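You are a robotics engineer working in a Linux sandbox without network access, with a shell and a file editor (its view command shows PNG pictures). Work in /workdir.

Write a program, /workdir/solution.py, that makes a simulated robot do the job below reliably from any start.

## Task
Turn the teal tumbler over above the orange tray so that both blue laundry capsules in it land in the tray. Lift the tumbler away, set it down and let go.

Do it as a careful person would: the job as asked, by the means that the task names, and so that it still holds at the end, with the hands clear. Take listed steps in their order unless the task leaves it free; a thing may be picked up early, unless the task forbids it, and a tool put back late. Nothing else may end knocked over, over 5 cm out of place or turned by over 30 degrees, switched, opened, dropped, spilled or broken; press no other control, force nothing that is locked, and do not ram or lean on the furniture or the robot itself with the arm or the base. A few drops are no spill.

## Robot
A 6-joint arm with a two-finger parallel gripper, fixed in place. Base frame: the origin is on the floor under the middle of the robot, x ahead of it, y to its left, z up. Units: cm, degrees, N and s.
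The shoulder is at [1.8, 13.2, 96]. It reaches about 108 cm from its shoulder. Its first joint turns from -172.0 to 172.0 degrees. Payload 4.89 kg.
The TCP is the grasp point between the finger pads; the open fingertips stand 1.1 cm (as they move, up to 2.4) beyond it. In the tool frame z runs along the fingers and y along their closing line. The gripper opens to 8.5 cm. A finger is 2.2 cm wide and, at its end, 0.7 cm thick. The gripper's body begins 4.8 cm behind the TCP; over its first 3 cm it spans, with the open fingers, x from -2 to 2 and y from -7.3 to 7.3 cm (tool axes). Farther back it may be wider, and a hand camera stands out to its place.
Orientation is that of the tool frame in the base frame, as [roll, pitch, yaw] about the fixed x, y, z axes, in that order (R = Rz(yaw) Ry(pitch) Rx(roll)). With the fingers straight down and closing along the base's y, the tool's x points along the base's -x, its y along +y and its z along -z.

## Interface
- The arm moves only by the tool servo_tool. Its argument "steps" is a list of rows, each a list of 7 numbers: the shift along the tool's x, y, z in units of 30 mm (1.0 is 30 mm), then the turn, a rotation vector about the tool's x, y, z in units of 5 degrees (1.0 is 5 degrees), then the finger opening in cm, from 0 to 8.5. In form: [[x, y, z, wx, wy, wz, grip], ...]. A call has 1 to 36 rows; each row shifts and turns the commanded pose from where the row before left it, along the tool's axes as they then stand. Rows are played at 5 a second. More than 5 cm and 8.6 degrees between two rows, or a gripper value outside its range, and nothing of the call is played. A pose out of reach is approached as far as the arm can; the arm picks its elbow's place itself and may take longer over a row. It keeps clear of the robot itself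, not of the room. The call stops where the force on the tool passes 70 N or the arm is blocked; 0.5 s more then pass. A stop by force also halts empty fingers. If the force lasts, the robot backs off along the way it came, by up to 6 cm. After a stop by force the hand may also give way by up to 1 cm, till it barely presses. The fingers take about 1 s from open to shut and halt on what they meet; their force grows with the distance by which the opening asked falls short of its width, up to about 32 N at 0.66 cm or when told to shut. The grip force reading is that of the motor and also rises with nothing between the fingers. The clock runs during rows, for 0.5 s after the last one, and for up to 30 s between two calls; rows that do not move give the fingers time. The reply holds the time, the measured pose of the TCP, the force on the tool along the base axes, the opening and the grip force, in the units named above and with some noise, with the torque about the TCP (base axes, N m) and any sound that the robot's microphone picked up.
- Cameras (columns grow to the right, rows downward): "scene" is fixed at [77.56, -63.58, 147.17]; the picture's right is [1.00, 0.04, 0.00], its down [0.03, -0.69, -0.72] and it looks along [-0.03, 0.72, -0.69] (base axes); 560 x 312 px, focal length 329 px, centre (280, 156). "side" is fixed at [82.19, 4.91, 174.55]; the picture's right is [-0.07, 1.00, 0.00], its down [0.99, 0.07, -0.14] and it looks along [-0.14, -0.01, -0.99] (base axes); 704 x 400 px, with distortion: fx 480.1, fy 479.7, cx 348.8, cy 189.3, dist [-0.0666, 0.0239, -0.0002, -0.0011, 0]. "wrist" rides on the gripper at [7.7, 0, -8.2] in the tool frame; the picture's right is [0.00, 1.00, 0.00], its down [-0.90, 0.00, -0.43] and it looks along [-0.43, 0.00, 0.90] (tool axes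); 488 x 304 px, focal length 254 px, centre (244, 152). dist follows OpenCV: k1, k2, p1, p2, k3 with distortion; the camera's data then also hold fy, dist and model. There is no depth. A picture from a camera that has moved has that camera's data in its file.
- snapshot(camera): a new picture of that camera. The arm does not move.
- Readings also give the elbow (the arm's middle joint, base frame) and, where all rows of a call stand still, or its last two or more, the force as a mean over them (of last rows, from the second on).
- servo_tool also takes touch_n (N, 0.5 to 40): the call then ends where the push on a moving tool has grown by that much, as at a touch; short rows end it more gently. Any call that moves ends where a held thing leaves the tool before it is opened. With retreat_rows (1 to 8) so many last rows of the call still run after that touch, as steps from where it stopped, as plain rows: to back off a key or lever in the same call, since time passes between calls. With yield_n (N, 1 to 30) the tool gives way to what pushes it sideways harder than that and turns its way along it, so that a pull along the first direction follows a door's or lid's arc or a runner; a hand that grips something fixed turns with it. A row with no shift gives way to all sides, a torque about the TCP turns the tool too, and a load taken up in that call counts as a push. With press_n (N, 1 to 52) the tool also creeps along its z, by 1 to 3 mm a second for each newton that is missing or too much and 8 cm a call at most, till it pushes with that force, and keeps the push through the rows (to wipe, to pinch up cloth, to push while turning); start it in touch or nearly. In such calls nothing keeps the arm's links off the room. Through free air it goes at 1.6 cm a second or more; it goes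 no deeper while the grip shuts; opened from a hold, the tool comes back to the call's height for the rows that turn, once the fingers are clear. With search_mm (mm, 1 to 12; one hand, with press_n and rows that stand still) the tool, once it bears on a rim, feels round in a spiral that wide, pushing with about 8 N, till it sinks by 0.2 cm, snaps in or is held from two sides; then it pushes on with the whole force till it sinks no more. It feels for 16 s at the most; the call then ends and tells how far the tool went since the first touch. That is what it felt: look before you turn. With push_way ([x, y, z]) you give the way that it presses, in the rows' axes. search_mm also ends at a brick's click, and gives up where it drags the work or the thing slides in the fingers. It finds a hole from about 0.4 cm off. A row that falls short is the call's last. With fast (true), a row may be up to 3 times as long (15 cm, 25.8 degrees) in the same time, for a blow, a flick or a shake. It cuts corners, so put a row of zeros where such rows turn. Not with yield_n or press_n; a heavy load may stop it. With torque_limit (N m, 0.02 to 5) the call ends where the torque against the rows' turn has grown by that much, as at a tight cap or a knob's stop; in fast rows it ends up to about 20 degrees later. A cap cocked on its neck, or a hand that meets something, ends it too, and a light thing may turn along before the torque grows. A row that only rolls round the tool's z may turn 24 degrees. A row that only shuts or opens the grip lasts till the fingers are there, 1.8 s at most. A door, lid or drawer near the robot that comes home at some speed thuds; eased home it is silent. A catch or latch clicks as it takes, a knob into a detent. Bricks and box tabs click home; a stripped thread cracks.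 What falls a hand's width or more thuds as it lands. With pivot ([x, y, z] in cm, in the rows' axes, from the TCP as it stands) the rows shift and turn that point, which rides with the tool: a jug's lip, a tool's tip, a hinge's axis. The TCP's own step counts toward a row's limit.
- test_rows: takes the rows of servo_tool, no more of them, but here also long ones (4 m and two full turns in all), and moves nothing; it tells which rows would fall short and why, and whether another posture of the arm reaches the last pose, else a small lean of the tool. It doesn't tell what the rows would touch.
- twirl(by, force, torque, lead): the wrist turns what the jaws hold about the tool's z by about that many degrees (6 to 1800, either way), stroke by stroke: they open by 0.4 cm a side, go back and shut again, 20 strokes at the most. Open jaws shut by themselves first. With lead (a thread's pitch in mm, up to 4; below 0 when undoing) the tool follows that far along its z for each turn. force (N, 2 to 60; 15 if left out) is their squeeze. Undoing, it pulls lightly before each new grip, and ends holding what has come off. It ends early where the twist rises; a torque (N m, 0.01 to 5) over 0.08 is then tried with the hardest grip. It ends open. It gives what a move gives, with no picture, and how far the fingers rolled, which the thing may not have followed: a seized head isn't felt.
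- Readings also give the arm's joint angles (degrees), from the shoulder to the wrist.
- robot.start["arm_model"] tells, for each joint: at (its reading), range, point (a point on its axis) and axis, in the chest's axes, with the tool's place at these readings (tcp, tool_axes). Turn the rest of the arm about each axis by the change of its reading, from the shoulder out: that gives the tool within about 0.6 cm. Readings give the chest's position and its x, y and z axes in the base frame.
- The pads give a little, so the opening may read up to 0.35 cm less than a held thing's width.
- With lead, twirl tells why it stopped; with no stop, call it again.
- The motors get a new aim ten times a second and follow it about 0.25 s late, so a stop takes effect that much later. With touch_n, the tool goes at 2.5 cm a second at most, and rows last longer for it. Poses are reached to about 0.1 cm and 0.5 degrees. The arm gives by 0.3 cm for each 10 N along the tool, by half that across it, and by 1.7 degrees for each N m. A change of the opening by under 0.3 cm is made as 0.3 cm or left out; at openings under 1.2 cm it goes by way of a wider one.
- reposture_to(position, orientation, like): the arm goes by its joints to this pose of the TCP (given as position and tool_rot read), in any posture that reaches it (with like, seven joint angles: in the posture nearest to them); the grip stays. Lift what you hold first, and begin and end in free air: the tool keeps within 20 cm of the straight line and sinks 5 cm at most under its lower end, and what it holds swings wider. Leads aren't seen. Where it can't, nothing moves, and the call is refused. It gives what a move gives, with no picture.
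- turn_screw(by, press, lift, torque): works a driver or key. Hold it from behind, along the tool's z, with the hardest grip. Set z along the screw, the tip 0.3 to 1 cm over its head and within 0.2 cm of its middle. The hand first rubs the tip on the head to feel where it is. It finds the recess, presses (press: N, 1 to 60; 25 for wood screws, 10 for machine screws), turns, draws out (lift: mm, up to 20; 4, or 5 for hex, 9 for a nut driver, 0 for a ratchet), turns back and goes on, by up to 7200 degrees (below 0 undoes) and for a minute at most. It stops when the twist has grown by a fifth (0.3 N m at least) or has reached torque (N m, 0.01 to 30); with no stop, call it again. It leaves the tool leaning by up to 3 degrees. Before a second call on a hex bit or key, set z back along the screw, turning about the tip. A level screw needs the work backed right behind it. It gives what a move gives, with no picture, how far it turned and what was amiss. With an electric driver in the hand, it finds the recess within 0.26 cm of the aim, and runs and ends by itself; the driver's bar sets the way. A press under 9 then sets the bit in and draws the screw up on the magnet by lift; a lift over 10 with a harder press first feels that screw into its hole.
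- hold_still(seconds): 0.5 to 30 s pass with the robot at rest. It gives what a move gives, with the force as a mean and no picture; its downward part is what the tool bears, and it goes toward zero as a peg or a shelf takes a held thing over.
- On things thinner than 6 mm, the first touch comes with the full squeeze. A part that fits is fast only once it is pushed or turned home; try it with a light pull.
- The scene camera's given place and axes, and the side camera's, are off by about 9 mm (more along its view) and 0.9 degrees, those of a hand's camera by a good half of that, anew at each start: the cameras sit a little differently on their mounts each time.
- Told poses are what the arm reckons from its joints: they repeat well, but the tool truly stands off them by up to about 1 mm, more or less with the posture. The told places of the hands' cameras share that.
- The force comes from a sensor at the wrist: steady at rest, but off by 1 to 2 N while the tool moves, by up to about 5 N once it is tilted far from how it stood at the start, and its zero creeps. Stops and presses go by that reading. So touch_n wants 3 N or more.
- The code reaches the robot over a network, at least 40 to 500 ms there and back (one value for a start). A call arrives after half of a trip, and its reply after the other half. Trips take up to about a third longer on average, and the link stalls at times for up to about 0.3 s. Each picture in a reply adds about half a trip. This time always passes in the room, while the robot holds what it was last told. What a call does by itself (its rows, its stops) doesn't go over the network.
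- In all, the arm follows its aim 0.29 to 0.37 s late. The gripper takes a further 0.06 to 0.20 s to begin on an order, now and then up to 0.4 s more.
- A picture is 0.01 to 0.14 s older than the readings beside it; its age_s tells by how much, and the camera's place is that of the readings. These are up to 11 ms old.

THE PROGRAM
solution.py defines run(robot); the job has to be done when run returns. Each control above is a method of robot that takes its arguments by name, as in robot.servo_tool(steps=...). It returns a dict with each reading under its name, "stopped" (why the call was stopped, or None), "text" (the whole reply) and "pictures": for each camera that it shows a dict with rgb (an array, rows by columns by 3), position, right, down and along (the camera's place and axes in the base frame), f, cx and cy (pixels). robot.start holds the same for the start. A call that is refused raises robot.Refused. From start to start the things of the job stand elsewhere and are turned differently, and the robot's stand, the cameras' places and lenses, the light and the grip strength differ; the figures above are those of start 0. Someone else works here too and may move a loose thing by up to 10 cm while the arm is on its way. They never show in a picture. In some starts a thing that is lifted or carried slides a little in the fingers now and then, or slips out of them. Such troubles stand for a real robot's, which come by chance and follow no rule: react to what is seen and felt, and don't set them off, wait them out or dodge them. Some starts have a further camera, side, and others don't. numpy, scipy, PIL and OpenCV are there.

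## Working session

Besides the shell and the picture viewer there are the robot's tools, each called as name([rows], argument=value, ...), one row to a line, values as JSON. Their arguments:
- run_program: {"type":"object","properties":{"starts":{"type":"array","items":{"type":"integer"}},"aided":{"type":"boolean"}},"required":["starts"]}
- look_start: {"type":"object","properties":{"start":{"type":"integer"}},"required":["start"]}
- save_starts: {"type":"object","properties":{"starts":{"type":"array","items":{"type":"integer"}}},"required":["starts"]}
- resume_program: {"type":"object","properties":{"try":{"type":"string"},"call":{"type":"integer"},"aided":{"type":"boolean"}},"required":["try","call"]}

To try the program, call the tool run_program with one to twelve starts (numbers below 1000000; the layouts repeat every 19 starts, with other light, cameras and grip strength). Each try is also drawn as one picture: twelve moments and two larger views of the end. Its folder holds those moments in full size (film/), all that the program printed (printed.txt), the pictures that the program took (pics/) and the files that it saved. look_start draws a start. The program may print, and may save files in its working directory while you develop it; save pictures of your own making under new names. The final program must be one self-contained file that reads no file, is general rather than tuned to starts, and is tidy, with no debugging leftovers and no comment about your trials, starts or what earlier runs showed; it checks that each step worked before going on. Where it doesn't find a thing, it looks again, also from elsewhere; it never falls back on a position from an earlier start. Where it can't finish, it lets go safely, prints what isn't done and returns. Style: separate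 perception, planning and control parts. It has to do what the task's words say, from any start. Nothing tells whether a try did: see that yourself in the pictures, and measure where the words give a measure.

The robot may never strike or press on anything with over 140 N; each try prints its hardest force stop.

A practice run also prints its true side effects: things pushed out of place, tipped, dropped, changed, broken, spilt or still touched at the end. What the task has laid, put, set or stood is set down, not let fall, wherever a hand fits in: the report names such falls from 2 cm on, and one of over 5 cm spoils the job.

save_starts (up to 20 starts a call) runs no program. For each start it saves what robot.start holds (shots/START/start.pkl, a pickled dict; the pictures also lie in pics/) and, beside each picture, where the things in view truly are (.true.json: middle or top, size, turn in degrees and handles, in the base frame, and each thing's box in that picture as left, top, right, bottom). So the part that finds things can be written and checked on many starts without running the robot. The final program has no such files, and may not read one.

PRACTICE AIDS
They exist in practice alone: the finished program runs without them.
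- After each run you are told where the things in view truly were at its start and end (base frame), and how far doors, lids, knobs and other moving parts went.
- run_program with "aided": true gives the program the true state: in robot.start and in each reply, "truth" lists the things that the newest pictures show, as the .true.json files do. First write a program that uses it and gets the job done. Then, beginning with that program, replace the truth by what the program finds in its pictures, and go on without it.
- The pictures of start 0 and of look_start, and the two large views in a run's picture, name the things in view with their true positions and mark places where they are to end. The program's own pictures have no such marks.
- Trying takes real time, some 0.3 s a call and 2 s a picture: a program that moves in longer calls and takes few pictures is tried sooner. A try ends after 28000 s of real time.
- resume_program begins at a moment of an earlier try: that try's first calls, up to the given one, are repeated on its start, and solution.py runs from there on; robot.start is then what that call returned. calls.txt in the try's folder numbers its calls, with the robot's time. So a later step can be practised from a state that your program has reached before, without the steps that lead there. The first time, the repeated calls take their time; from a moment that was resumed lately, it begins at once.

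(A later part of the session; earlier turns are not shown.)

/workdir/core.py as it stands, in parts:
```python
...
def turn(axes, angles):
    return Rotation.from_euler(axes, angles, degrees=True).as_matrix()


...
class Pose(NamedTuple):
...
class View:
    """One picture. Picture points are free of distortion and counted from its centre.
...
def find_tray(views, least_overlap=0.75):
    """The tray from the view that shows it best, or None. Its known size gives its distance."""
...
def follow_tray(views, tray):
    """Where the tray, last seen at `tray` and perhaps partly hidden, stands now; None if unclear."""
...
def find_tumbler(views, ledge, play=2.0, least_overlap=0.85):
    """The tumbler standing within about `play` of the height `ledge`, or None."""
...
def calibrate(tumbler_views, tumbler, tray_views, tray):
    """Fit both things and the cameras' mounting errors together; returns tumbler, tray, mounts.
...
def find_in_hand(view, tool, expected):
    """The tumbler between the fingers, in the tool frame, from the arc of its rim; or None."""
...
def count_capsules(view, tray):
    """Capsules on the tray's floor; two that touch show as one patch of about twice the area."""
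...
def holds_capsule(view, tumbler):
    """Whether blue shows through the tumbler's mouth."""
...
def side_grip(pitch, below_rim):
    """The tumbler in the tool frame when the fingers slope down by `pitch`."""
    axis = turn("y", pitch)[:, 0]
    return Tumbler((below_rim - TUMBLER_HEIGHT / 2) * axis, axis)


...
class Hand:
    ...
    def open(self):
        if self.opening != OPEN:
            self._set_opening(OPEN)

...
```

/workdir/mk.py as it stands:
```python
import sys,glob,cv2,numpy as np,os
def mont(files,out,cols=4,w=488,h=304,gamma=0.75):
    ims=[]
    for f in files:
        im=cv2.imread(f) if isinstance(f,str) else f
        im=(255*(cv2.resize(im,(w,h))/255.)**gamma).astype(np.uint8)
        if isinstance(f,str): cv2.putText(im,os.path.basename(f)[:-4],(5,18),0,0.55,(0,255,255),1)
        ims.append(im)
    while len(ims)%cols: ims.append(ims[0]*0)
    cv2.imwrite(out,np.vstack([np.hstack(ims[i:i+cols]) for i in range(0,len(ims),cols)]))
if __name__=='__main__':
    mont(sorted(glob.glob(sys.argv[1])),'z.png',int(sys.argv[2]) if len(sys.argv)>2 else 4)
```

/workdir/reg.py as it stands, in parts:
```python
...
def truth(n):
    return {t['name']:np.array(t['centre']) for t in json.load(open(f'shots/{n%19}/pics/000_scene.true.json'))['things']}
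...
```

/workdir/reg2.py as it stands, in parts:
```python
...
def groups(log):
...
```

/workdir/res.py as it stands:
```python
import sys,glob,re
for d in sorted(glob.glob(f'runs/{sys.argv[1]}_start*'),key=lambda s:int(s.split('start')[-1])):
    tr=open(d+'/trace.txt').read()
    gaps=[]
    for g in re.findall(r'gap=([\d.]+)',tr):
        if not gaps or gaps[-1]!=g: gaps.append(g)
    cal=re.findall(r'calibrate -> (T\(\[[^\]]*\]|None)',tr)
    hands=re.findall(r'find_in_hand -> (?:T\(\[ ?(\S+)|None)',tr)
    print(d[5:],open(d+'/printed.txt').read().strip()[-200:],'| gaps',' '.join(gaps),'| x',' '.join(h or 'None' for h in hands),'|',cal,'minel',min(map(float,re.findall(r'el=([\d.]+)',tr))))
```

run_program(starts=[55,56,57,58,59,60,61,62,63,64,65,70])

```text
start 55: the program ran to its end; ended at 89 s after 50 calls; force stops 0; side effects: none; picture: runs/017_start55/film.png
truly, at the start (base frame, cm): teal tumbler middle [97.7, -38.0, 70.1], turned 170.0 degrees; orange tray middle [93.9, 10.3, 68.0], turned -91.0 degrees; laundry capsule middle [97.7, -38.0, 68.5], turned 170.0 degrees
truly, at the end (base frame, cm): teal tumbler middle [97.5, -38.0, 70.1], turned 170.0 degrees; orange tray middle [93.9, 10.3, 68.0], turned -91.0 degrees; laundry capsule middle [95.1, 9.2, 66.5], turned -151.0 degrees; laundry capsule middle [90.0, 4.9, 66.5], turned -102.0 degrees; flush knob middle [101.5, -12.8, 104.4], slid to -0.0 (shut 0.0, open 0.8)
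truly, parts that move: flush knob slides from 0 (shut) to 8 (open) mm: -0 at the start, -0 to -0 on the way, -0 at the end; washer inlet knob turns from 0 (shut) to 90 (open) degrees: 0 at the start, 0 to 0 on the way, 0 at the end; angle valve knob turns from 0 (shut) to 90 (open) degrees: 0 at the start, 0 to 0 on the way, 0 at the end
Done: both capsules lie in the tray and the tumbler stands on the ledge.

start 56: the program ran to its end; ended at 64 s after 50 calls; force stops 0; side effects: none; picture: runs/017_start56/film.png
truly, at the start (base frame, cm): teal tumbler middle [90.5, -12.6, 70.1], turned 84.0 degrees; orange tray middle [84.0, 10.2, 68.0], turned -91.0 degrees; laundry capsule middle [90.5, -12.6, 68.5], turned 84.0 degrees
truly, at the end (base frame, cm): teal tumbler middle [90.4, -12.5, 70.1], turned 84.0 degrees; orange tray middle [83.9, 10.2, 68.0], turned -91.0 degrees; laundry capsule middle [80.6, 13.7, 66.5], turned 162.0 degrees; laundry capsule middle [80.4, 17.8, 66.5], turned 175.0 degrees; flush knob middle [91.5, -12.8, 104.4], slid to -0.0 (shut 0.0, open 0.8)
truly, parts that move: flush knob slides from 0 (shut) to 8 (open) mm: -0 at the start, -0 to -0 on the way, -0 at the end; angle valve knob turns from 0 (shut) to 90 (open) degrees: 0 at the start, 0 to 0 on the way, 0 at the end; toilet lid turns from 0 (shut) to 98 (open) degrees: -0 at the start, -0 to -0 on the way, -0 at the end; toilet seat turns from 0 (shut) to 96 (open) degrees: -0 at the start, -0 to -0 on the way, -0 at the end
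Done: both capsules lie in the tray and the tumbler stands on the ledge.

start 57: the program ran to its end; ended at 65 s after 50 calls; force stops 0; side effects: none; picture: runs/017_start57/film.png
truly, at the start (base frame, cm): teal tumbler middle [89.3, -23.1, 70.1], turned -11.0 degrees; orange tray middle [88.9, 0.3, 68.0], turned -91.0 degrees; laundry capsule middle [89.3, -23.1, 68.5], turned -11.0 degrees; flush knob middle [96.5, -22.8, 104.4], slid to -0.0 (shut 0.0, open 0.8)
truly, at the end (base frame, cm): teal tumbler middle [89.3, -23.1, 70.1], turned -11.0 degrees; orange tray middle [88.9, 0.3, 68.0], turned -91.0 degrees; laundry capsule middle [88.8, 1.9, 66.5], turned -15.0 degrees; laundry capsule middle [94.3, -3.0, 66.5], turned -92.0 degrees; flush knob middle [96.5, -22.8, 104.4], slid to -0.0 (shut 0.0, open 0.8)
truly, parts that move: flush knob slides from 0 (shut) to 8 (open) mm: -0 at the start, -0 to -0 on the way, -0 at the end; toilet lid turns from 0 (shut) to 98 (open) degrees: -0 at the start, -0 to -0 on the way, -0 at the end; toilet seat turns from 0 (shut) to 96 (open) degrees: -0 at the start, -0 to -0 on the way, -0 at the end; angle valve knob turns from 0 (shut) to 90 (open) degrees: 0 at the start, 0 to 0 on the way, 0 at the end
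Done: both capsules lie in the tray and the tumbler stands on the ledge.

start 58: the program ran to its end; ended at 75 s after 50 calls; force stops 0; side effects: none; picture: runs/017_start58/film.png
truly, at the start (base frame, cm): teal tumbler middle [92.9, -31.2, 70.1], turned -72.0 degrees; orange tray middle [88.9, 5.3, 68.0], turned -91.0 degrees; laundry capsule middle [92.9, -31.2, 68.5], turned -72.0 degrees; flush knob middle [96.5, -17.8, 104.4], slid to -0.0 (shut 0.0, open 0.8)
truly, at the end (base frame, cm): teal tumbler middle [92.8, -31.1, 70.1], turned -62.0 degrees; orange tray middle [88.9, 5.3, 68.0], turned -91.0 degrees; laundry capsule middle [82.5, 4.8, 66.5], turned -96.0 degrees; laundry capsule middle [82.9, 10.1, 66.5], turned 48.0 degrees; flush knob middle [96.5, -17.8, 104.4], slid to -0.0 (shut 0.0, open 0.8)
truly, parts that move: flush knob slides from 0 (shut) to 8 (open) mm: -0 at the start, -0 to -0 on the way, -0 at the end; toilet lid turns from 0 (shut) to 98 (open) degrees: -0 at the start, -0 to -0 on the way, -0 at the end; toilet seat turns from 0 (shut) to 96 (open) degrees: -0 at the start, -0 to -0 on the way, -0 at the end; hand spray lever turns from 0 (shut) to 8 (open) degrees: -0 at the start, -0 to -0 on the way, -0 at the end; angle valve knob turns from 0 (shut) to 90 (open) degrees: 0 at the start, 0 to 0 on the way, 0 at the end
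Done: both capsules lie in the tray and the tumbler stands on the ledge.

start 59: the program ran to its end; ended at 69 s after 50 calls; force stops 0; side effects: none; picture: runs/017_start59/film.png
truly, at the start (base frame, cm): teal tumbler middle [92.9, -30.1, 70.1], turned 121.0 degrees; orange tray middle [93.9, -4.8, 68.0], turned -91.0 degrees; laundry capsule middle [92.9, -30.1, 68.5], turned 121.0 degrees
truly, at the end (base frame, cm): teal tumbler middle [92.9, -30.1, 70.1], turned 121.0 degrees; orange tray middle [93.9, -4.8, 68.0], turned -91.0 degrees; laundry capsule middle [88.1, -3.4, 66.5], turned 38.0 degrees; laundry capsule middle [92.7, 0.7, 66.5], turned 164.0 degrees; flush knob middle [101.5, -27.8, 104.4], slid to -0.0 (shut 0.0, open 0.8)
truly, parts that move: flush knob slides from 0 (shut) to 8 (open) mm: -0 at the start, -0 to -0 on the way, -0 at the end; toilet lid turns from 0 (shut) to 98 (open) degrees: -0 at the start, -0 to -0 on the way, -0 at the end; toilet seat turns from 0 (shut) to 96 (open) degrees: -0 at the start, -0 to -0 on the way, -0 at the end; angle valve knob turns from 0 (shut) to 90 (open) degrees: 0 at the start, 0 to 0 on the way, 0 at the end
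Done: both capsules lie in the tray and the tumbler stands on the ledge.

start 60: the program ran to its end; ended at 71 s after 50 calls; force stops 0; side effects: none; picture: runs/017_start60/film.png
truly, at the start (base frame, cm): teal tumbler middle [91.5, -25.0, 70.1], turned -90.0 degrees; orange tray middle [88.9, 5.3, 68.0], turned -91.0 degrees; laundry capsule middle [91.5, -25.0, 68.5], turned -90.0 degrees
truly, at the end (base frame, cm): teal tumbler middle [91.5, -25.0, 70.1], turned -90.0 degrees; orange tray middle [89.0, 5.2, 68.0], turned -91.0 degrees; laundry capsule middle [94.3, 3.2, 66.5], turned 94.0 degrees; laundry capsule middle [95.1, 11.1, 66.5], turned -53.0 degrees; flush knob middle [96.5, -17.8, 104.4], slid to -0.0 (shut 0.0, open 0.8)
truly, parts that move: flush knob slides from 0 (shut) to 8 (open) mm: -0 at the start, -0 to -0 on the way, -0 at the end; toilet lid turns from 0 (shut) to 98 (open) degrees: -0 at the start, -0 to -0 on the way, -0 at the end; toilet seat turns from 0 (shut) to 96 (open) degrees: -0 at the start, -0 to -0 on the way, -0 at the end; angle valve knob turns from 0 (shut) to 90 (open) degrees: 0 at the start, 0 to 0 on the way, 0 at the end
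Done: both capsules lie in the tray and the tumbler stands on the ledge.

start 61: the program ran to its end; ended at 69 s after 50 calls; force stops 0; side effects: none; picture: runs/017_start61/film.png
truly, at the start (base frame, cm): teal tumbler middle [84.2, -24.5, 70.1], turned 128.0 degrees; orange tray middle [84.0, 10.2, 68.0], turned -91.0 degrees; laundry capsule middle [84.2, -24.5, 66.5], turned 128.0 degrees; laundry capsule middle [84.2, -24.5, 68.5], turned 128.0 degrees; flush knob middle [91.5, -12.8, 104.4], slid to -0.0 (shut 0.0, open 0.8)
truly, at the end (base frame, cm): teal tumbler middle [84.1, -24.5, 70.1], turned 128.0 degrees; orange tray middle [83.9, 10.2, 68.0], turned -91.0 degrees; laundry capsule middle [90.3, 15.2, 66.5], turned 95.0 degrees; laundry capsule middle [77.8, 6.2, 66.5], turned -77.0 degrees; flush knob middle [91.5, -12.8, 104.4], slid to -0.0 (shut 0.0, open 0.8)
truly, parts that move: flush knob slides from 0 (shut) to 8 (open) mm: -0 at the start, -0 to -0 on the way, -0 at the end; toilet lid turns from 0 (shut) to 98 (open) degrees: -0 at the start, -0 to -0 on the way, -0 at the end; toilet seat turns from 0 (shut) to 96 (open) degrees: -0 at the start, -0 to -0 on the way, -0 at the end; angle valve knob turns from 0 (shut) to 90 (open) degrees: 0 at the start, 0 to 0 on the way, 0 at the end
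Done: both capsules lie in the tray and the tumbler stands on the ledge.

start 62: the program ran to its end; ended at 76 s after 50 calls; force stops 0; side effects: none; picture: runs/017_start62/film.png
truly, at the start (base frame, cm): teal tumbler middle [89.6, -38.2, 70.1], turned 16.0 degrees; orange tray middle [83.9, 10.3, 68.0], turned -91.0 degrees; laundry capsule middle [89.6, -38.2, 68.5], turned 17.0 degrees; flush knob middle [91.5, -12.8, 104.4], slid to -0.0 (shut 0.0, open 0.8)
truly, at the end (base frame, cm): teal tumbler middle [89.5, -38.3, 70.1], turned 16.0 degrees; orange tray middle [84.0, 10.3, 68.0], turned -91.0 degrees; laundry capsule middle [81.8, 13.0, 67.2], turned -73.0 degrees; laundry capsule middle [88.1, 12.6, 66.5], turned -35.0 degrees; flush knob middle [91.5, -12.8, 104.4], slid to -0.0 (shut 0.0, open 0.8)
truly, parts that move: flush knob slides from 0 (shut) to 8 (open) mm: -0 at the start, -0 to -0 on the way, -0 at the end; angle valve knob turns from 0 (shut) to 90 (open) degrees: 0 at the start, 0 to 0 on the way, 0 at the end
Done: both capsules lie in the tray and the tumbler stands on the ledge.

start 63: the program ran to its end; ended at 72 s after 51 calls; force stops 0; side effects: none; picture: runs/017_start63/film.png
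truly, at the start (base frame, cm): teal tumbler middle [91.1, -26.8, 70.1], turned 86.0 degrees; orange tray middle [89.0, 10.2, 68.0], turned -91.0 degrees; laundry capsule middle [91.1, -26.8, 68.5], turned 86.0 degrees; flush knob middle [96.5, -12.8, 104.4], slid to -0.0 (shut 0.0, open 0.8)
truly, at the end (base frame, cm): teal tumbler middle [91.0, -26.8, 70.1], turned 93.0 degrees; orange tray middle [89.0, 10.2, 68.0], turned -91.0 degrees; laundry capsule middle [86.3, 16.7, 66.5], turned 110.0 degrees; laundry capsule middle [93.8, 18.3, 66.5], turned 164.0 degrees; flush knob middle [96.5, -12.8, 104.4], slid to -0.0 (shut 0.0, open 0.8)
truly, parts that move: flush knob slides from 0 (shut) to 8 (open) mm: -0 at the start, -0 to -0 on the way, -0 at the end; toilet lid turns from 0 (shut) to 98 (open) degrees: -0 at the start, -0 to -0 on the way, -0 at the end; toilet seat turns from 0 (shut) to 96 (open) degrees: -0 at the start, -0 to -0 on the way, -0 at the end; angle valve knob turns from 0 (shut) to 90 (open) degrees: 0 at the start, 0 to 0 on the way, 0 at the end
Done: both capsules lie in the tray and the tumbler stands on the ledge.

start 64: the program ran to its end; ended at 82 s after 50 calls; force stops 0; side effects: none; picture: runs/017_start64/film.png
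truly, at the start (base frame, cm): teal tumbler middle [89.5, -28.4, 70.1], turned 151.0 degrees; orange tray middle [89.0, 5.2, 68.0], turned -91.0 degrees; laundry capsule middle [89.5, -28.4, 68.5], turned 151.0 degrees
truly, at the end (base frame, cm): teal tumbler middle [89.5, -28.4, 70.1], turned 145.0 degrees; orange tray middle [88.8, 5.2, 68.0], turned -91.0 degrees; laundry capsule middle [86.3, 4.5, 66.5], turned -4.0 degrees; laundry capsule middle [94.9, 3.8, 66.5], turned 86.0 degrees; flush knob middle [96.5, -17.8, 104.4], slid to -0.0 (shut 0.0, open 0.8)
truly, parts that move: flush knob slides from 0 (shut) to 8 (open) mm: -0 at the start, -0 to -0 on the way, -0 at the end; toilet lid turns from 0 (shut) to 98 (open) degrees: -0 at the start, -0 to -0 on the way, -0 at the end; toilet seat turns from 0 (shut) to 96 (open) degrees: -0 at the start, -0 to -0 on the way, -0 at the end; angle valve knob turns from 0 (shut) to 90 (open) degrees: 0 at the start, 0 to 0 on the way, 0 at the end
Done: both capsules lie in the tray and the tumbler stands on the ledge.

start 65: the program ran to its end; ended at 74 s after 50 calls; force stops 0; side effects: none; picture: runs/017_start65/film.png
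truly, at the start (base frame, cm): teal tumbler middle [92.1, -29.3, 70.1], turned 99.0 degrees; orange tray middle [94.0, 10.2, 68.0], turned -91.0 degrees; laundry capsule middle [92.1, -29.3, 68.5], turned 99.0 degrees
truly, at the end (base frame, cm): teal tumbler middle [92.1, -29.3, 70.1], turned 99.0 degrees; orange tray middle [93.9, 10.2, 68.0], turned -91.0 degrees; laundry capsule middle [88.0, 18.0, 66.5], turned -118.0 degrees; laundry capsule middle [94.2, 11.8, 66.5], turned -68.0 degrees; flush knob middle [101.5, -12.8, 104.4], slid to -0.0 (shut 0.0, open 0.8)
truly, parts that move: flush knob slides from 0 (shut) to 8 (open) mm: -0 at the start, -0 to -0 on the way, -0 at the end; toilet lid turns from 0 (shut) to 98 (open) degrees: -0 at the start, -0 to -0 on the way, -0 at the end; toilet seat turns from 0 (shut) to 96 (open) degrees: -0 at the start, -0 to -0 on the way, -0 at the end; angle valve knob turns from 0 (shut) to 90 (open) degrees: 0 at the start, 0 to 0 on the way, 0 at the end
Done: both capsules lie in the tray and the tumbler stands on the ledge.

start 70: the program ran to its end; ended at 67 s after 50 calls; force stops 0; side effects: none; picture: runs/017_start70/film.png
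truly, at the start (base frame, cm): teal tumbler middle [82.9, -12.6, 70.1], turned -43.0 degrees; orange tray middle [84.2, 22.9, 68.0], turned 89.0 degrees; laundry capsule middle [82.9, -12.6, 68.5], turned -43.0 degrees; flush knob middle [91.5, -7.8, 104.4], slid to -0.0 (shut 0.0, open 0.8)
truly, at the end (base frame, cm): teal tumbler middle [82.9, -12.6, 70.1], turned -43.0 degrees; orange tray middle [84.1, 22.9, 68.0], turned 89.0 degrees; laundry capsule middle [78.8, 27.8, 66.5], turned 112.0 degrees; laundry capsule middle [81.3, 31.9, 66.5], turned 65.0 degrees; flush knob middle [91.5, -7.8, 104.4], slid to -0.0 (shut 0.0, open 0.8)
truly, parts that move: flush knob slides from 0 (shut) to 8 (open) mm: -0 at the start, -0 to -0 on the way, -0 at the end; toilet lid turns from 0 (shut) to 98 (open) degrees: -0 at the start, -0 to -0 on the way, -0 at the end; toilet seat turns from 0 (shut) to 96 (open) degrees: -0 at the start, -0 to -0 on the way, -0 at the end; angle valve knob turns from 0 (shut) to 90 (open) degrees: 0 at the start, 0 to 0 on the way, 0 at the end
Done: both capsules lie in the tray and the tumbler stands on the ledge.
```

```bash
cd /workdir; python res.py 017 | sed 's/Done: both capsules lie in the tray and the tumbler stands on the ledge./OK/'; grep -h "count_caps" runs/017_*/trace.txt | sort | uniq -c | sed 's/(.*//' | awk '{print $NF, $1}' | sort | uniq -c
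```

```text
017_start55 OK | gaps 8.51 6.91 8.51 | x -2.12 -2.08 -2.15 -2.12 -2.06 -2.1 | ['T([ 97.88 -38.01  70.07]'] minel 35.4
017_start56 OK | gaps 8.53 7.08 8.53 | x -1.93 -1.96 -2. -1.98 -1.99 -1.98 | ['T([ 90.45 -12.58  70.11]'] minel 78.5
017_start57 OK | gaps 8.52 7.09 8.52 | x -2.12 -2.11 -2.12 -2.16 -2.11 -2.1 | ['T([ 89.5  -23.04  70.06]'] minel 71.1
017_start58 OK | gaps 8.52 7.12 7.09 7.05 6.96 8.52 | x -2.11 -2.11 -2.61 -2.68 -2.1 -2.12 | ['T([ 92.84 -31.28  70.11]'] minel 59.7
017_start59 OK | gaps 8.53 7.01 8.53 | x -1.95 -2. -2.01 -2.02 -1.97 -1.97 | ['T([ 92.82 -30.07  70.06]'] minel 57.9
017_start60 OK | gaps 8.53 7.01 8.49 | x -1.93 -1.98 -1.95 -1.98 -1.94 -1.93 | ['T([ 91.4  -25.02  70.18]'] minel 70.8
017_start61 OK | gaps 8.53 7.13 8.47 | x -2.07 -2.04 -2.11 -2.08 -2.07 -2.05 | ['T([ 84.1  -24.53  70.09]'] minel 81.5
017_start62 OK | gaps 8.53 6.92 8.53 | x -2.13 -2.07 -2.12 -2.1 -2.08 -2.07 | ['T([ 89.82 -38.45  69.96]'] minel 59.7
017_start63 OK | gaps 8.53 7.08 7.0 6.88 6.77 8.53 | x -1.98 -1.98 -1.96 -1.9 -1.37 -0.6 -0.6 | ['T([ 91.16 -26.84  70.13]'] minel 69.0
017_start64 OK | gaps 8.53 7.08 7.12 6.93 8.53 | x -1.94 -1.95 -2.61 -2.58 -1.84 -1.86 | ['T([ 89.55 -28.36  70.05]'] minel 71.2
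017_start65 OK | gaps 8.51 7.07 8.51 | x -1.92 -1.99 -2.01 -1.95 -1.98 -1.97 | ['T([ 92.02 -29.39  70.15]'] minel 57.2
017_start70 OK | gaps 8.5 7.14 8.5 | x -2.05 -2.09 -2.18 -2.14 -2.06 -2.03 | ['T([ 83.21 -12.63  70.09]'] minel 71.1
      1 2 12
```

View /workdir/runs/017_start62/film.png

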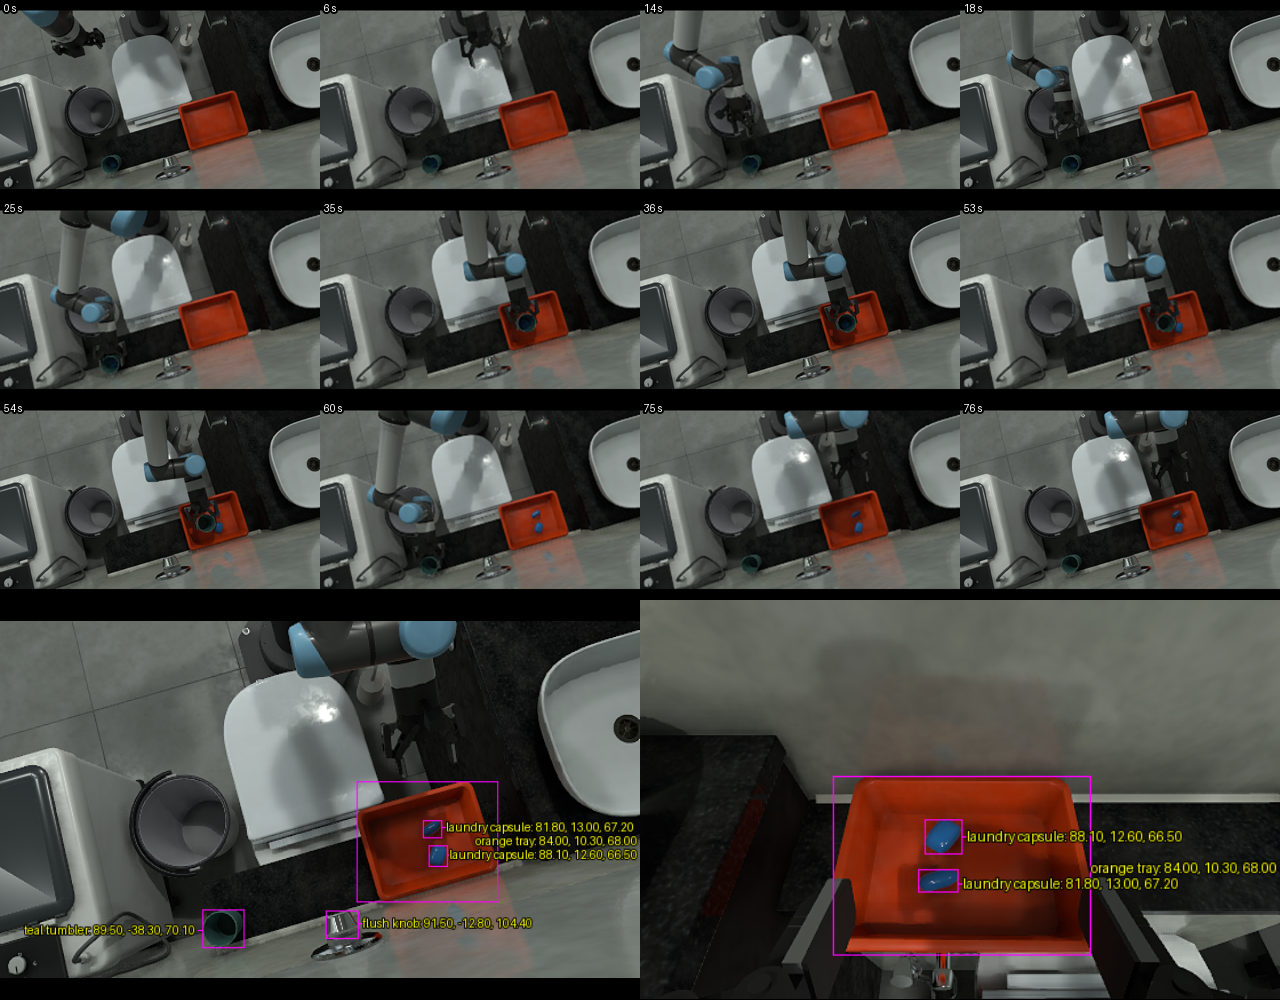

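```bash
cd /workdir; cat > aug.py <<'E'
"""replay of the perception on logged runs with harsher pictures"""
import pickle,sys,glob,collections
from multiprocessing import Pool
from core import *
from reg import truth
from reg2 import groups
def one(a):
    d,seed=a; rng=np.random.default_rng(seed); n=int(d.split('start')[-1]); T=truth(n)
    log=pickle.load(open(d+'/log.pkl','rb')); M={}
    par={c:(np.exp(rng.uniform(-.5,.45)),np.exp(rng.normal(0,.07,3)),rng.uniform(0,1.1),rng.uniform(0,4)) for c in ('wrist','scene','side')}
    def aug(c,p):
        g,cast,bl,no=par[c]; im=p['rgb'].astype(np.float32)*g*cast
        if bl>.3: im=cv2.GaussianBlur(im,(0,0),bl)
        return dict(p,rgb=np.clip(im+rng.normal(0,no,im.shape),0,255).astype(np.uint8))
    last=None; poses={}
    for t,r in log:
        if 'position' in r: last=r
        for c,p in r.get('pictures',{}).items(): poses[id(p)]=Pose(np.array(last['position'],float),turn('xyz',last['tool_rot']))
    G=[(t,[View(c,aug(c,p),M) for c,p in g],poses[id(g[0][1])]) for t,g in groups(log)]
    bad=[]; info=(d[5:],seed,np.round(par['wrist'][0],2),np.round(par['wrist'][1],2),round(par['wrist'][2],1),round(par['wrist'][3],1))
    ov=[g for t,g,_ in G if t.endswith('survey')][-1]
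    tray=find_tray(ov[:1],.94) or find_tray(ov)
    if tray is None: return info,['tray'],None
    cup=find_tumbler(ov[:1],tray.foot[2]) or find_tumbler(ov,tray.foot[2],4,.8)
    if cup is None: return info,['cup'],None
    mv=[g[0] for t,g,_ in G if t.endswith('measure')][-3:]
    for v in mv:
        cup=find_tumbler([v],tray.foot[2],3.0)
        if cup is None: return info,['measure'],None
    res=calibrate(mv,cup,ov,tray)
    if res is None: return info,['calibrate'],None
    cup,tray,m=res; M.update(m); grip=side_grip(10,3)
    for t,g,pose in G:
        if len(g)>1 and not t.endswith('survey'):
            f=follow_tray(g,tray)
            if f is None or np.linalg.norm(f.foot-tray.foot)>.8: bad.append('follow')
        if t.endswith('reach_round') and np.linalg.norm(pose.position-cup.centre)>5 or (t.endswith('check') and pose.position[1]<tray.foot[1]-10):
            f=find_tumbler(g[:1],tray.foot[2],1.0)
            if f is None or np.linalg.norm(f.centre-cup.centre)>1: bad.append('near:'+t[-5:])
            elif t.endswith('check') and holds_capsule(g[0],f): bad.append('filled')
        elif t.endswith('reach_round') or t.endswith('look_in_hand'):
            f=find_in_hand(g[0],pose,grip)
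            if f is None: bad.append('hand:'+t[-5:])
            else: grip=f
        elif t.endswith('check') and count_capsules(g[0],tray)!=2: bad.append(f'count{count_capsules(g[0],tray)}')
    return info,bad,np.r_[cup.centre-T['teal tumbler'],tray.foot+[0,0,2.9]-T['orange tray']]
if __name__=='__main__':
    ds=[d for d in sorted(glob.glob('runs/*_start*')) if int(d[5:8])>=16 and glob.glob(d+'/log.pkl')]
    with Pool(2) as P: R=P.map(one,[(d,1000*k+i) for i,d in enumerate(ds) for k in range(int(sys.argv[1]))])
    np.set_printoptions(precision=2,suppress=True,linewidth=160)
    E=np.array([r[2] for r in R if r[2] is not None]); print(len(R),len(E),'sd',E.std(0),'max',np.abs(E).max(0))
    for r in R:
        if r[1]: print(*r[0],r[1])
E
time OMP_NUM_THREADS=1 python aug.py 8
```

```text
192 192 sd [0.16 0.1  0.07 0.25 0.14 0.1 ] max [0.37 0.27 0.19 0.7  0.41 0.25]
real	1m59.157s
user	3m51.531s
sys	0m3.444s
```

run_program(starts=[35,36,66,67,68,69,71,72,73,74,75,76])

```text
start 35: the program ran to its end; ended at 69 s after 50 calls; force stops 0; side effects: none; picture: runs/018_start35/film.png
truly, at the start (base frame, cm): teal tumbler middle [92.1, -53.2, 70.1], turned -69.0 degrees; orange tray middle [88.9, -4.7, 68.0], turned -91.0 degrees; laundry capsule middle [92.1, -53.2, 68.5], turned -69.0 degrees
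truly, at the end (base frame, cm): teal tumbler middle [92.1, -53.2, 70.1], turned -76.0 degrees; orange tray middle [88.8, -4.8, 68.0], turned -91.0 degrees; laundry capsule middle [83.2, 0.6, 66.5], turned 119.0 degrees; laundry capsule middle [94.3, -0.3, 66.5], turned 156.0 degrees; flush knob middle [96.5, -27.8, 104.4], slid to -0.0 (shut 0.0, open 0.8)
truly, parts that move: flush knob slides from 0 (shut) to 8 (open) mm: -0 at the start, -0 to -0 on the way, -0 at the end; washer inlet knob turns from 0 (shut) to 90 (open) degrees: 0 at the start, 0 to 0 on the way, 0 at the end; toilet lid turns from 0 (shut) to 98 (open) degrees: -0 at the start, -0 to -0 on the way, -0 at the end; toilet seat turns from 0 (shut) to 96 (open) degrees: -0 at the start, -0 to -0 on the way, -0 at the end; angle valve knob turns from 0 (shut) to 90 (open) degrees: 0 at the start, 0 to 0 on the way, 0 at the end
Done: both capsules lie in the tray and the tumbler stands on the ledge.

start 36: the program ran to its end; ended at 94 s after 58 calls; force stops 0; side effects: none; picture: runs/018_start36/film.png
truly, at the start (base frame, cm): teal tumbler middle [97.7, -38.0, 70.1], turned 170.0 degrees; orange tray middle [93.9, 10.3, 68.0], turned -91.0 degrees; laundry capsule middle [97.7, -38.0, 68.5], turned 170.0 degrees
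truly, at the end (base frame, cm): teal tumbler middle [94.7, -37.9, 70.1], turned 170.0 degrees; orange tray middle [93.9, 10.3, 68.0], turned -91.0 degrees; laundry capsule middle [90.9, 10.4, 66.5], turned 179.0 degrees; laundry capsule middle [90.7, 6.3, 66.5], turned 177.0 degrees; flush knob middle [101.5, -12.8, 104.4], slid to -0.0 (shut 0.0, open 0.8)
truly, parts that move: flush knob slides from 0 (shut) to 8 (open) mm: -0 at the start, -0 to -0 on the way, -0 at the end; hand spray lever turns from 0 (shut) to 8 (open) degrees: -0 at the start, -0 to -0 on the way, -0 at the end; angle valve knob turns from 0 (shut) to 90 (open) degrees: 0 at the start, 0 to 0 on the way, 0 at the end
Setback: a move ended early (stopped in row 24: the held thing left the tool; the commanded pose is now the measured one).
Done: both capsules lie in the tray and the tumbler stands on the ledge.

start 66: the program ran to its end; ended at 78 s after 52 calls; force stops 0; side effects: none; picture: runs/018_start66/film.png
truly, at the start (base frame, cm): teal tumbler middle [94.5, -27.1, 70.1], turned 29.0 degrees; orange tray middle [88.9, -4.7, 68.0], turned -91.0 degrees; laundry capsule middle [94.5, -27.1, 68.5], turned 29.0 degrees
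truly, at the end (base frame, cm): teal tumbler middle [94.4, -27.2, 70.1], turned 31.0 degrees; orange tray middle [88.9, -4.7, 68.0], turned -91.0 degrees; laundry capsule middle [84.2, 2.1, 66.5], turned -46.0 degrees; laundry capsule middle [89.8, -4.6, 66.5], turned -73.0 degrees; flush knob middle [96.5, -27.8, 104.4], slid to -0.0 (shut 0.0, open 0.8)
truly, parts that move: flush knob slides from 0 (shut) to 8 (open) mm: -0 at the start, -0 to -0 on the way, -0 at the end; angle valve knob turns from 0 (shut) to 90 (open) degrees: 0 at the start, 0 to 0 on the way, 0 at the end; toilet seat turns from 0 (shut) to 96 (open) degrees: -0 at the start, -0 to -0 on the way, -0 at the end; toilet lid turns from 0 (shut) to 98 (open) degrees: -0 at the start, -0 to -0 on the way, -0 at the end
Done: both capsules lie in the tray and the tumbler stands on the ledge.

start 67: the program ran to its end; ended at 95 s after 50 calls; force stops 0; side effects: none; picture: runs/018_start67/film.png
truly, at the start (base frame, cm): teal tumbler middle [101.3, -32.5, 70.1], turned -173.0 degrees; orange tray middle [98.9, 10.3, 68.0], turned -91.0 degrees; laundry capsule middle [101.3, -32.5, 68.5], turned -173.0 degrees
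truly, at the end (base frame, cm): teal tumbler middle [101.1, -32.5, 70.1], turned -166.0 degrees; orange tray middle [98.9, 10.2, 68.0], turned -91.0 degrees; laundry capsule middle [93.2, 18.4, 66.5], turned -106.0 degrees; laundry capsule middle [93.0, 9.7, 66.5], turned 57.0 degrees; flush knob middle [106.5, -12.8, 104.4], slid to -0.0 (shut 0.0, open 0.8)
truly, parts that move: flush knob slides from 0 (shut) to 8 (open) mm: -0 at the start, -0 to -0 on the way, -0 at the end; toilet lid turns from 0 (shut) to 98 (open) degrees: -0 at the start, -0 to -0 on the way, -0 at the end; toilet seat turns from 0 (shut) to 96 (open) degrees: -0 at the start, -0 to -0 on the way, -0 at the end; angle valve knob turns from 0 (shut) to 90 (open) degrees: 0 at the start, 0 to 0 on the way, 0 at the end
Done: both capsules lie in the tray and the tumbler stands on the ledge.

start 68: the program ran to its end; ended at 70 s after 50 calls; force stops 0; side effects: none; picture: runs/018_start68/film.png
truly, at the start (base frame, cm): teal tumbler middle [93.4, -31.9, 70.1], turned 22.0 degrees; orange tray middle [88.9, -4.7, 68.0], turned -91.0 degrees; laundry capsule middle [93.4, -31.9, 68.5], turned 22.0 degrees; checked cloth middle [57.8, 66.6, 79.2], its own corners [[62.5, 72.7, 78.1], [50.1, 75.5, 78.1], [50.6, 56.9, 78.1], [61.8, 60.7, 78.1]], 52% lying open
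truly, at the end (base frame, cm): teal tumbler middle [93.4, -31.9, 70.1], turned 23.0 degrees; orange tray middle [88.9, -4.7, 68.0], turned -91.0 degrees; laundry capsule middle [88.7, -3.3, 66.5], turned -99.0 degrees; laundry capsule middle [87.2, -8.7, 66.5], turned -162.0 degrees; flush knob middle [96.5, -27.8, 104.4], slid to -0.0 (shut 0.0, open 0.8)
truly, parts that move: flush knob slides from 0 (shut) to 8 (open) mm: -0 at the start, -0 to -0 on the way, -0 at the end; toilet lid turns from 0 (shut) to 98 (open) degrees: -0 at the start, -0 to -0 on the way, -0 at the end; toilet seat turns from 0 (shut) to 96 (open) degrees: -0 at the start, -0 to -0 on the way, -0 at the end; angle valve knob turns from 0 (shut) to 90 (open) degrees: 0 at the start, 0 to 0 on the way, 0 at the end
Done: both capsules lie in the tray and the tumbler stands on the ledge.

start 69: the program ran to its end; ended at 82 s after 50 calls; force stops 0; side effects: none; picture: runs/018_start69/film.png
truly, at the start (base frame, cm): teal tumbler middle [94.5, -42.0, 70.1], turned -178.0 degrees; orange tray middle [94.0, 0.2, 68.0], turned -91.0 degrees; laundry capsule middle [94.5, -42.0, 68.5], turned -178.0 degrees; flush knob middle [101.5, -22.8, 104.4], slid to -0.0 (shut 0.0, open 0.8)
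truly, at the end (base frame, cm): teal tumbler middle [94.5, -42.0, 70.1], turned 172.0 degrees; orange tray middle [94.0, 0.2, 68.0], turned -91.0 degrees; laundry capsule middle [94.4, -0.6, 66.5], turned 121.0 degrees; laundry capsule middle [98.4, 7.7, 66.5], turned -91.0 degrees; flush knob middle [101.5, -22.8, 104.4], slid to -0.0 (shut 0.0, open 0.8)
truly, parts that move: flush knob slides from 0 (shut) to 8 (open) mm: -0 at the start, -0 to -0 on the way, -0 at the end; toilet lid turns from 0 (shut) to 98 (open) degrees: -0 at the start, -0 to -0 on the way, -0 at the end; toilet seat turns from 0 (shut) to 96 (open) degrees: -0 at the start, -0 to -0 on the way, -0 at the end; angle valve knob turns from 0 (shut) to 90 (open) degrees: 0 at the start, 0 to 0 on the way, 0 at the end
Done: both capsules lie in the tray and the tumbler stands on the ledge.

start 71: the program ran to its end; ended at 67 s after 51 calls; force stops 0; side effects: none; picture: runs/018_start71/film.png
truly, at the start (base frame, cm): teal tumbler middle [95.8, -31.1, 70.1], turned -89.0 degrees; orange tray middle [93.9, -4.8, 68.0], turned -91.0 degrees; laundry capsule middle [95.8, -31.1, 68.5], turned -89.0 degrees
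truly, at the end (base frame, cm): teal tumbler middle [95.7, -31.1, 70.1], turned -88.0 degrees; orange tray middle [93.9, -4.8, 68.0], turned -91.0 degrees; laundry capsule middle [96.6, -0.8, 66.5], turned -54.0 degrees; laundry capsule middle [98.5, -5.7, 66.5], turned -81.0 degrees; flush knob middle [101.5, -27.8, 104.4], slid to -0.0 (shut 0.0, open 0.8)
truly, parts that move: flush knob slides from 0 (shut) to 8 (open) mm: -0 at the start, -0 to -0 on the way, -0 at the end; toilet lid turns from 0 (shut) to 98 (open) degrees: -0 at the start, -0 to -0 on the way, -0 at the end; toilet seat turns from 0 (shut) to 96 (open) degrees: -0 at the start, -0 to -0 on the way, -0 at the end; angle valve knob turns from 0 (shut) to 90 (open) degrees: 0 at the start, 0 to 0 on the way, 0 at the end
Done: both capsules lie in the tray and the tumbler stands on the ledge.

start 72: the program ran to its end; ended at 76 s after 50 calls; force stops 0; side effects: none; picture: runs/018_start72/film.png
truly, at the start (base frame, cm): teal tumbler middle [99.1, -24.4, 70.1], turned 8.0 degrees; orange tray middle [98.6, 5.5, 68.0], turned 87.0 degrees; laundry capsule middle [99.1, -24.4, 68.5], turned 8.0 degrees
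truly, at the end (base frame, cm): teal tumbler middle [99.1, -24.4, 70.1], turned 16.0 degrees; orange tray middle [98.6, 5.5, 68.0], turned 87.0 degrees; laundry capsule middle [93.2, 0.3, 66.5], turned -149.0 degrees; laundry capsule middle [95.7, 14.5, 66.5], turned -81.0 degrees; flush knob middle [106.5, -12.8, 104.4], slid to -0.0 (shut 0.0, open 0.8)
truly, parts that move: flush knob slides from 0 (shut) to 8 (open) mm: -0 at the start, -0 to -0 on the way, -0 at the end; toilet lid turns from 0 (shut) to 98 (open) degrees: -0 at the start, -0 to -0 on the way, -0 at the end; toilet seat turns from 0 (shut) to 96 (open) degrees: -0 at the start, -0 to -0 on the way, -0 at the end; angle valve knob turns from 0 (shut) to 90 (open) degrees: 0 at the start, 0 to 0 on the way, 0 at the end
Done: both capsules lie in the tray and the tumbler stands on the ledge.

start 73: the program ran to its end; ended at 72 s after 50 calls; force stops 0; side effects: none; picture: runs/018_start73/film.png
truly, at the start (base frame, cm): teal tumbler middle [92.1, -53.2, 70.1], turned -69.0 degrees; orange tray middle [88.9, -4.7, 68.0], turned -91.0 degrees; laundry capsule middle [92.1, -53.2, 68.5], turned -69.0 degrees
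truly, at the end (base frame, cm): teal tumbler middle [92.1, -53.2, 70.1], turned -68.0 degrees; orange tray middle [88.8, -4.7, 68.0], turned -90.0 degrees; laundry capsule middle [88.5, -1.5, 66.5], turned -3.0 degrees; laundry capsule middle [91.4, -7.1, 66.5], turned -32.0 degrees; flush knob middle [96.5, -27.8, 104.4], slid to -0.0 (shut 0.0, open 0.8)
truly, parts that move: flush knob slides from 0 (shut) to 8 (open) mm: -0 at the start, -0 to -0 on the way, -0 at the end; toilet lid turns from 0 (shut) to 98 (open) degrees: -0 at the start, -0 to -0 on the way, -0 at the end; toilet seat turns from 0 (shut) to 96 (open) degrees: -0 at the start, -0 to -0 on the way, -0 at the end; hand spray lever turns from 0 (shut) to 8 (open) degrees: -0 at the start, -0 to -0 on the way, -0 at the end; angle valve knob turns from 0 (shut) to 90 (open) degrees: 0 at the start, 0 to 0 on the way, 0 at the end
Done: both capsules lie in the tray and the tumbler stands on the ledge.

start 74: the program ran to its end; ended at 77 s after 50 calls; force stops 0; side effects: none; picture: runs/018_start74/film.png
truly, at the start (base frame, cm): teal tumbler middle [97.7, -38.0, 70.1], turned 170.0 degrees; orange tray middle [93.9, 10.3, 68.0], turned -91.0 degrees; laundry capsule middle [97.7, -38.0, 68.5], turned 170.0 degrees
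truly, at the end (base frame, cm): teal tumbler middle [97.6, -38.0, 70.1], turned 170.0 degrees; orange tray middle [93.9, 10.2, 68.0], turned -91.0 degrees; laundry capsule middle [98.7, 10.4, 66.5], turned -6.0 degrees; laundry capsule middle [94.0, 6.6, 66.5], turned 82.0 degrees; flush knob middle [101.5, -12.8, 104.4], slid to -0.0 (shut 0.0, open 0.8)
truly, parts that move: flush knob slides from 0 (shut) to 8 (open) mm: -0 at the start, -0 to -0 on the way, -0 at the end; washer inlet knob turns from 0 (shut) to 90 (open) degrees: 0 at the start, 0 to 0 on the way, 0 at the end; angle valve knob turns from 0 (shut) to 90 (open) degrees: 0 at the start, 0 to 0 on the way, 0 at the end
Done: both capsules lie in the tray and the tumbler stands on the ledge.

start 75: the program ran to its end; ended at 89 s after 50 calls; force stops 0; side effects: none; picture: runs/018_start75/film.png
truly, at the start (base frame, cm): teal tumbler middle [90.5, -12.6, 70.1], turned 84.0 degrees; orange tray middle [84.0, 10.2, 68.0], turned -91.0 degrees; laundry capsule middle [90.5, -12.6, 68.5], turned 84.0 degrees
truly, at the end (base frame, cm): teal tumbler middle [90.3, -12.7, 70.1], turned 83.0 degrees; orange tray middle [84.0, 10.2, 68.0], turned -91.0 degrees; laundry capsule middle [88.8, 11.9, 66.5], turned -79.0 degrees; laundry capsule middle [80.5, 18.1, 66.5], turned 159.0 degrees; flush knob middle [91.5, -12.8, 104.4], slid to -0.0 (shut 0.0, open 0.8)
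truly, parts that move: flush knob slides from 0 (shut) to 8 (open) mm: -0 at the start, -0 to -0 on the way, -0 at the end; angle valve knob turns from 0 (shut) to 90 (open) degrees: 0 at the start, 0 to 0 on the way, 0 at the end; toilet seat turns from 0 (shut) to 96 (open) degrees: -0 at the start, -0 to -0 on the way, -0 at the end; toilet lid turns from 0 (shut) to 98 (open) degrees: -0 at the start, -0 to -0 on the way, -0 at the end; hand spray lever turns from 0 (shut) to 8 (open) degrees: -0 at the start, -0 to -0 on the way, -0 at the end
Done: both capsules lie in the tray and the tumbler stands on the ledge.

start 76: the program ran to its end; ended at 85 s after 50 calls; force stops 0; side effects: none; picture: runs/018_start76/film.png
truly, at the start (base frame, cm): teal tumbler middle [89.3, -23.1, 70.1], turned -11.0 degrees; orange tray middle [88.9, 0.3, 68.0], turned -91.0 degrees; laundry capsule middle [89.3, -23.1, 68.5], turned -11.0 degrees
truly, at the end (base frame, cm): teal tumbler middle [89.3, -23.1, 70.1], turned -10.0 degrees; orange tray middle [88.9, 0.3, 68.0], turned -91.0 degrees; laundry capsule middle [88.6, -0.2, 66.5], turned 28.0 degrees; laundry capsule middle [86.5, -4.8, 66.5], turned 36.0 degrees; flush knob middle [96.5, -22.8, 104.4], slid to -0.0 (shut 0.0, open 0.8)
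truly, parts that move: flush knob slides from 0 (shut) to 8 (open) mm: -0 at the start, -0 to -0 on the way, -0 at the end; toilet lid turns from 0 (shut) to 98 (open) degrees: -0 at the start, -0 to -0 on the way, -0 at the end; toilet seat turns from 0 (shut) to 96 (open) degrees: -0 at the start, -0 to -0 on the way, -0 at the end; angle valve knob turns from 0 (shut) to 90 (open) degrees: 0 at the start, 0 to 0 on the way, 0 at the end
Done: both capsules lie in the tray and the tumbler stands on the ledge.
```

```bash
cd /workdir; python res.py 018 | sed 's/Done: both capsules lie in the tray and the tumbler stands on the ledge./OK/'
```

```text
018_start35 OK | gaps 8.53 6.95 6.88 6.84 6.73 8.53 | x -2. -2.01 -1.56 -1.3 -0.58 -0.6 | ['T([ 92.56 -53.31  69.94]'] minel 24.0
018_start36 Setback: a move ended early (stopped in row 24: the held thing left the tool; the commanded pose is now the measured one).
OK | gaps 8.53 6.95 6.75 6.67 6.65 6.33 8.53 | x -2. -2.08 -0.73 0.37 3.03 3.02 None | ['T([ 97.84 -37.98  70.06]'] minel 34.7
018_start66 OK | gaps 8.51 7.07 6.91 6.78 6.75 8.51 | x -1.96 -2.04 -2.04 -2.27 -1.21 -0.37 -0.43 -0.41 | ['T([ 94.53 -27.1   70.08]'] minel 47.1
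018_start67 OK | gaps 8.51 7.08 7.15 7.13 7.04 8.51 | x -2.07 -2.08 -2.75 -2.66 -2.59 -2.59 | ['T([101.36 -32.49  70.06]'] minel 29.6
018_start68 OK | gaps 8.51 7.07 8.51 | x -2.06 -2.05 -2.09 -2.09 -2.05 -2.05 | ['T([ 93.6  -31.94  70.15]'] minel 58.4
018_start69 OK | gaps 8.53 7.13 7.07 6.97 8.53 | x -2.08 -2.09 -2.08 -1.81 -1.66 -1.67 | ['T([ 94.47 -41.93  70.08]'] minel 37.8
018_start71 OK | gaps 8.52 7.0 6.88 6.8 8.52 | x -2.05 -2.05 -2.07 -1.79 -1.38 -0.87 -0.88 | ['T([ 95.87 -31.18  70.21]'] minel 51.7
018_start72 OK | gaps 8.5 7.14 7.06 6.98 8.5 | x -2.02 -2.01 -1.75 -1.63 -1.58 -1.57 | ['T([ 98.98 -24.39  70.  ]'] minel 41.7
018_start73 OK | gaps 8.53 7.0 8.53 | x -2.06 -2.02 -2.03 -2.06 -2.02 -2.02 | ['T([ 92.38 -53.13  69.91]'] minel 24.2
018_start74 OK | gaps 8.52 6.92 8.52 | x -2.15 -2.06 -2.17 -2.13 -2.14 -2.09 | ['T([ 97.85 -38.02  70.03]'] minel 34.6
018_start75 OK | gaps 8.52 7.03 8.52 | x -2.09 -2.08 -2.1 -2.14 -2.07 -2.07 | ['T([ 90.67 -12.73  70.05]'] minel 77.8
018_start76 OK | gaps 8.52 7.04 8.52 | x -2. -1.92 -1.99 -1.94 -1.92 -1.88 | ['T([ 89.31 -22.78  70.26]'] minel 72.1
```

```bash
cd /workdir; sed -n '35,200p' runs/018_start36/trace.txt | grep -v "snaps\|follow" | cut -c1-230; python mk.py 'runs/018_start36/pics/0[2-9]*_wrist.png' 4
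```

```text
      find_in_hand -> T([-2.    0.1   0.41],[ 0.983  0.    -0.185]) (0.02s)
21 servo attempt/pick_up t=28.3 [97.81, -37.88, 72.15] F=[-2.3, 1.6, 3.7] gap=6.95 23.8 el=36.2 q6=-5.2  
22 servo attempt/empty/carry_over_tray/carry_to t=29.5 [97.76, -37.95, 73.88] F=[-2.4, 2.2, 1.5] gap=6.95 23.9 el=37.0 q6=-5.2  
      find_in_hand -> T([-2.08  0.01  0.39],[ 0.981  0.    -0.194]) (0.02s)
27 servo attempt/empty/carry_over_tray/carry_to t=36.7 [94.28, 5.38, 78.21] F=[-1.8, 1.2, 2.0] gap=6.75 23.7 el=73.8 q6=-1.4  
      find_in_hand -> T([-0.73  0.06  0.21],[ 0.98  -0.    -0.201]) (0.03s)
32 servo attempt/empty/turn_over t=42.6 [94.04, 5.33, 76.17] F=[-2.4, 2.2, 0.0] gap=6.75 24.3 el=55.4 q6=-85.9  
33 servo attempt/empty/turn_over t=47.1 [94.18, 5.35, 77.95] F=[-2.1, 1.8, 1.2] gap=6.75 23.1 el=64.2 q6=-132.1  
34 servo attempt/empty/turn_over t=49.6 [94.01, 5.35, 85.79] F=[-2.5, 2.3, 3.1] gap=6.67 24.1 el=82.5 q6=-169.0  
35 servo attempt/empty/turn_over t=55.1 [94.15, 5.41, 77.02] F=[-2.3, 2.3, 2.6] gap=6.65 24.1 el=73.6 q6=-1.2  
      find_in_hand -> T([0.37 0.01 0.04],[ 0.978  0.001 -0.206]) (0.03s)
      plan_stand -> T([0.37 0.01 0.04],[ 0.978  0.001 -0.206]) P([ 97.7 -37.9  69.7],[ 0.96 -0.17 -0.21]) (0.01s)
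40 servo attempt/put_back/carry_to t=62.2 [97.6, -37.95, 71.48] F=[-1.8, 2.5, 1.7] gap=6.33 2.9 el=34.7 q6=-5.9 stopped in row 24: the held thing left the tool; the commanded pose is now the measured one 
41 servo attempt/put_back/carry_to t=63.8 [97.58, -37.95, 71.46] F=[-2.2, 2.4, 2.1] gap=6.33 24.1 el=34.8 q6=-5.9  
      find_in_hand -> T([ 3.03 -0.03 -0.41],[ 0.976 -0.012 -0.218]) (0.02s)
      plan_stand -> T([ 3.03 -0.03 -0.41],[ 0.976 -0.012 -0.218]) P([ 94.6 -37.9  67. ],[ 0.96 -0.17 -0.22]) (0.01s)
43 servo let_go/stand_held_tumbler/put_back/carry_to t=65.5 [94.65, -37.93, 71.08] F=[-1.9, 2.2, 1.7] gap=6.33 23.7 el=45.1 q6=-5.9  
      find_in_hand -> T([ 3.02 -0.05 -0.42],[ 0.976 -0.011 -0.216]) (0.02s)
      plan_stand -> T([ 3.02 -0.05 -0.42],[ 0.976 -0.011 -0.216]) P([ 94.6 -37.9  67. ],[ 0.96 -0.17 -0.22]) (0.01s)
45 servo let_go/stand_held_tumbler/put_back t=66.9 [94.66, -37.91, 71.03] F=[-1.6, 1.8, 2.1] gap=6.33 24.0 el=44.8 q6=-6.1  
46 servo let_go/stand_held_tumbler/put_back t=72.4 [94.64, -37.85, 67.11] F=[-1.6, 2.4, 2.1] gap=6.33 24.2 el=42.9 q6=-5.5 stopped in row 24: the force on the tool changed by as much as was asked; the commanded pose now lies on th
      find_in_hand -> None (0.00s)
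48 servo let_go/stand_held_tumbler/put_back t=74.7 [94.65, -37.84, 67.11] F=[-1.5, 2.6, 1.9] gap=8.53 0.1 el=42.9 q6=-5.5  
49 servo let_go/stand_held_tumbler/put_back t=77.9 [85.93, -36.26, 77.96] F=[-1.7, 2.0, 1.9] gap=8.53 0.0 el=71.5 q6=-6.6  
50 servo let_go t=81.2 [77.24, -34.8, 88.93] F=[-2.1, 2.8, 2.2] gap=8.53 0.0 el=88.6 q6=-8.0  
51 servo attempt/survey t=84.0 [67.14, -5.81, 102.12] F=[-1.4, 1.6, 2.6] gap=8.53 0.1 el=104.2 q6=-13.6  
      find_tray -> Tray([94.11 10.32 65.15],-0.3) (0.06s)
      find_tumbler -> T([ 95.15 -38.04  69.98],[0. 0. 1.]) (0.04s)
55 servo attempt/check t=89.4 [88.43, -36.63, 87.97] F=[-1.8, 2.4, 1.9] gap=8.53 0.1 el=52.4 q6=-13.2  
      find_tumbler -> T([ 94.81 -37.88  69.92],[0. 0. 1.]) (0.01s)
      holds_capsule -> False (0.00s)
57 servo attempt/check t=93.4 [80.13, 10.38, 93.09] F=[-2.0, 1.8, 1.9] gap=8.53 0.1 el=85.3 q6=-1.7  
      count_capsules -> 2 (0.00s)
```

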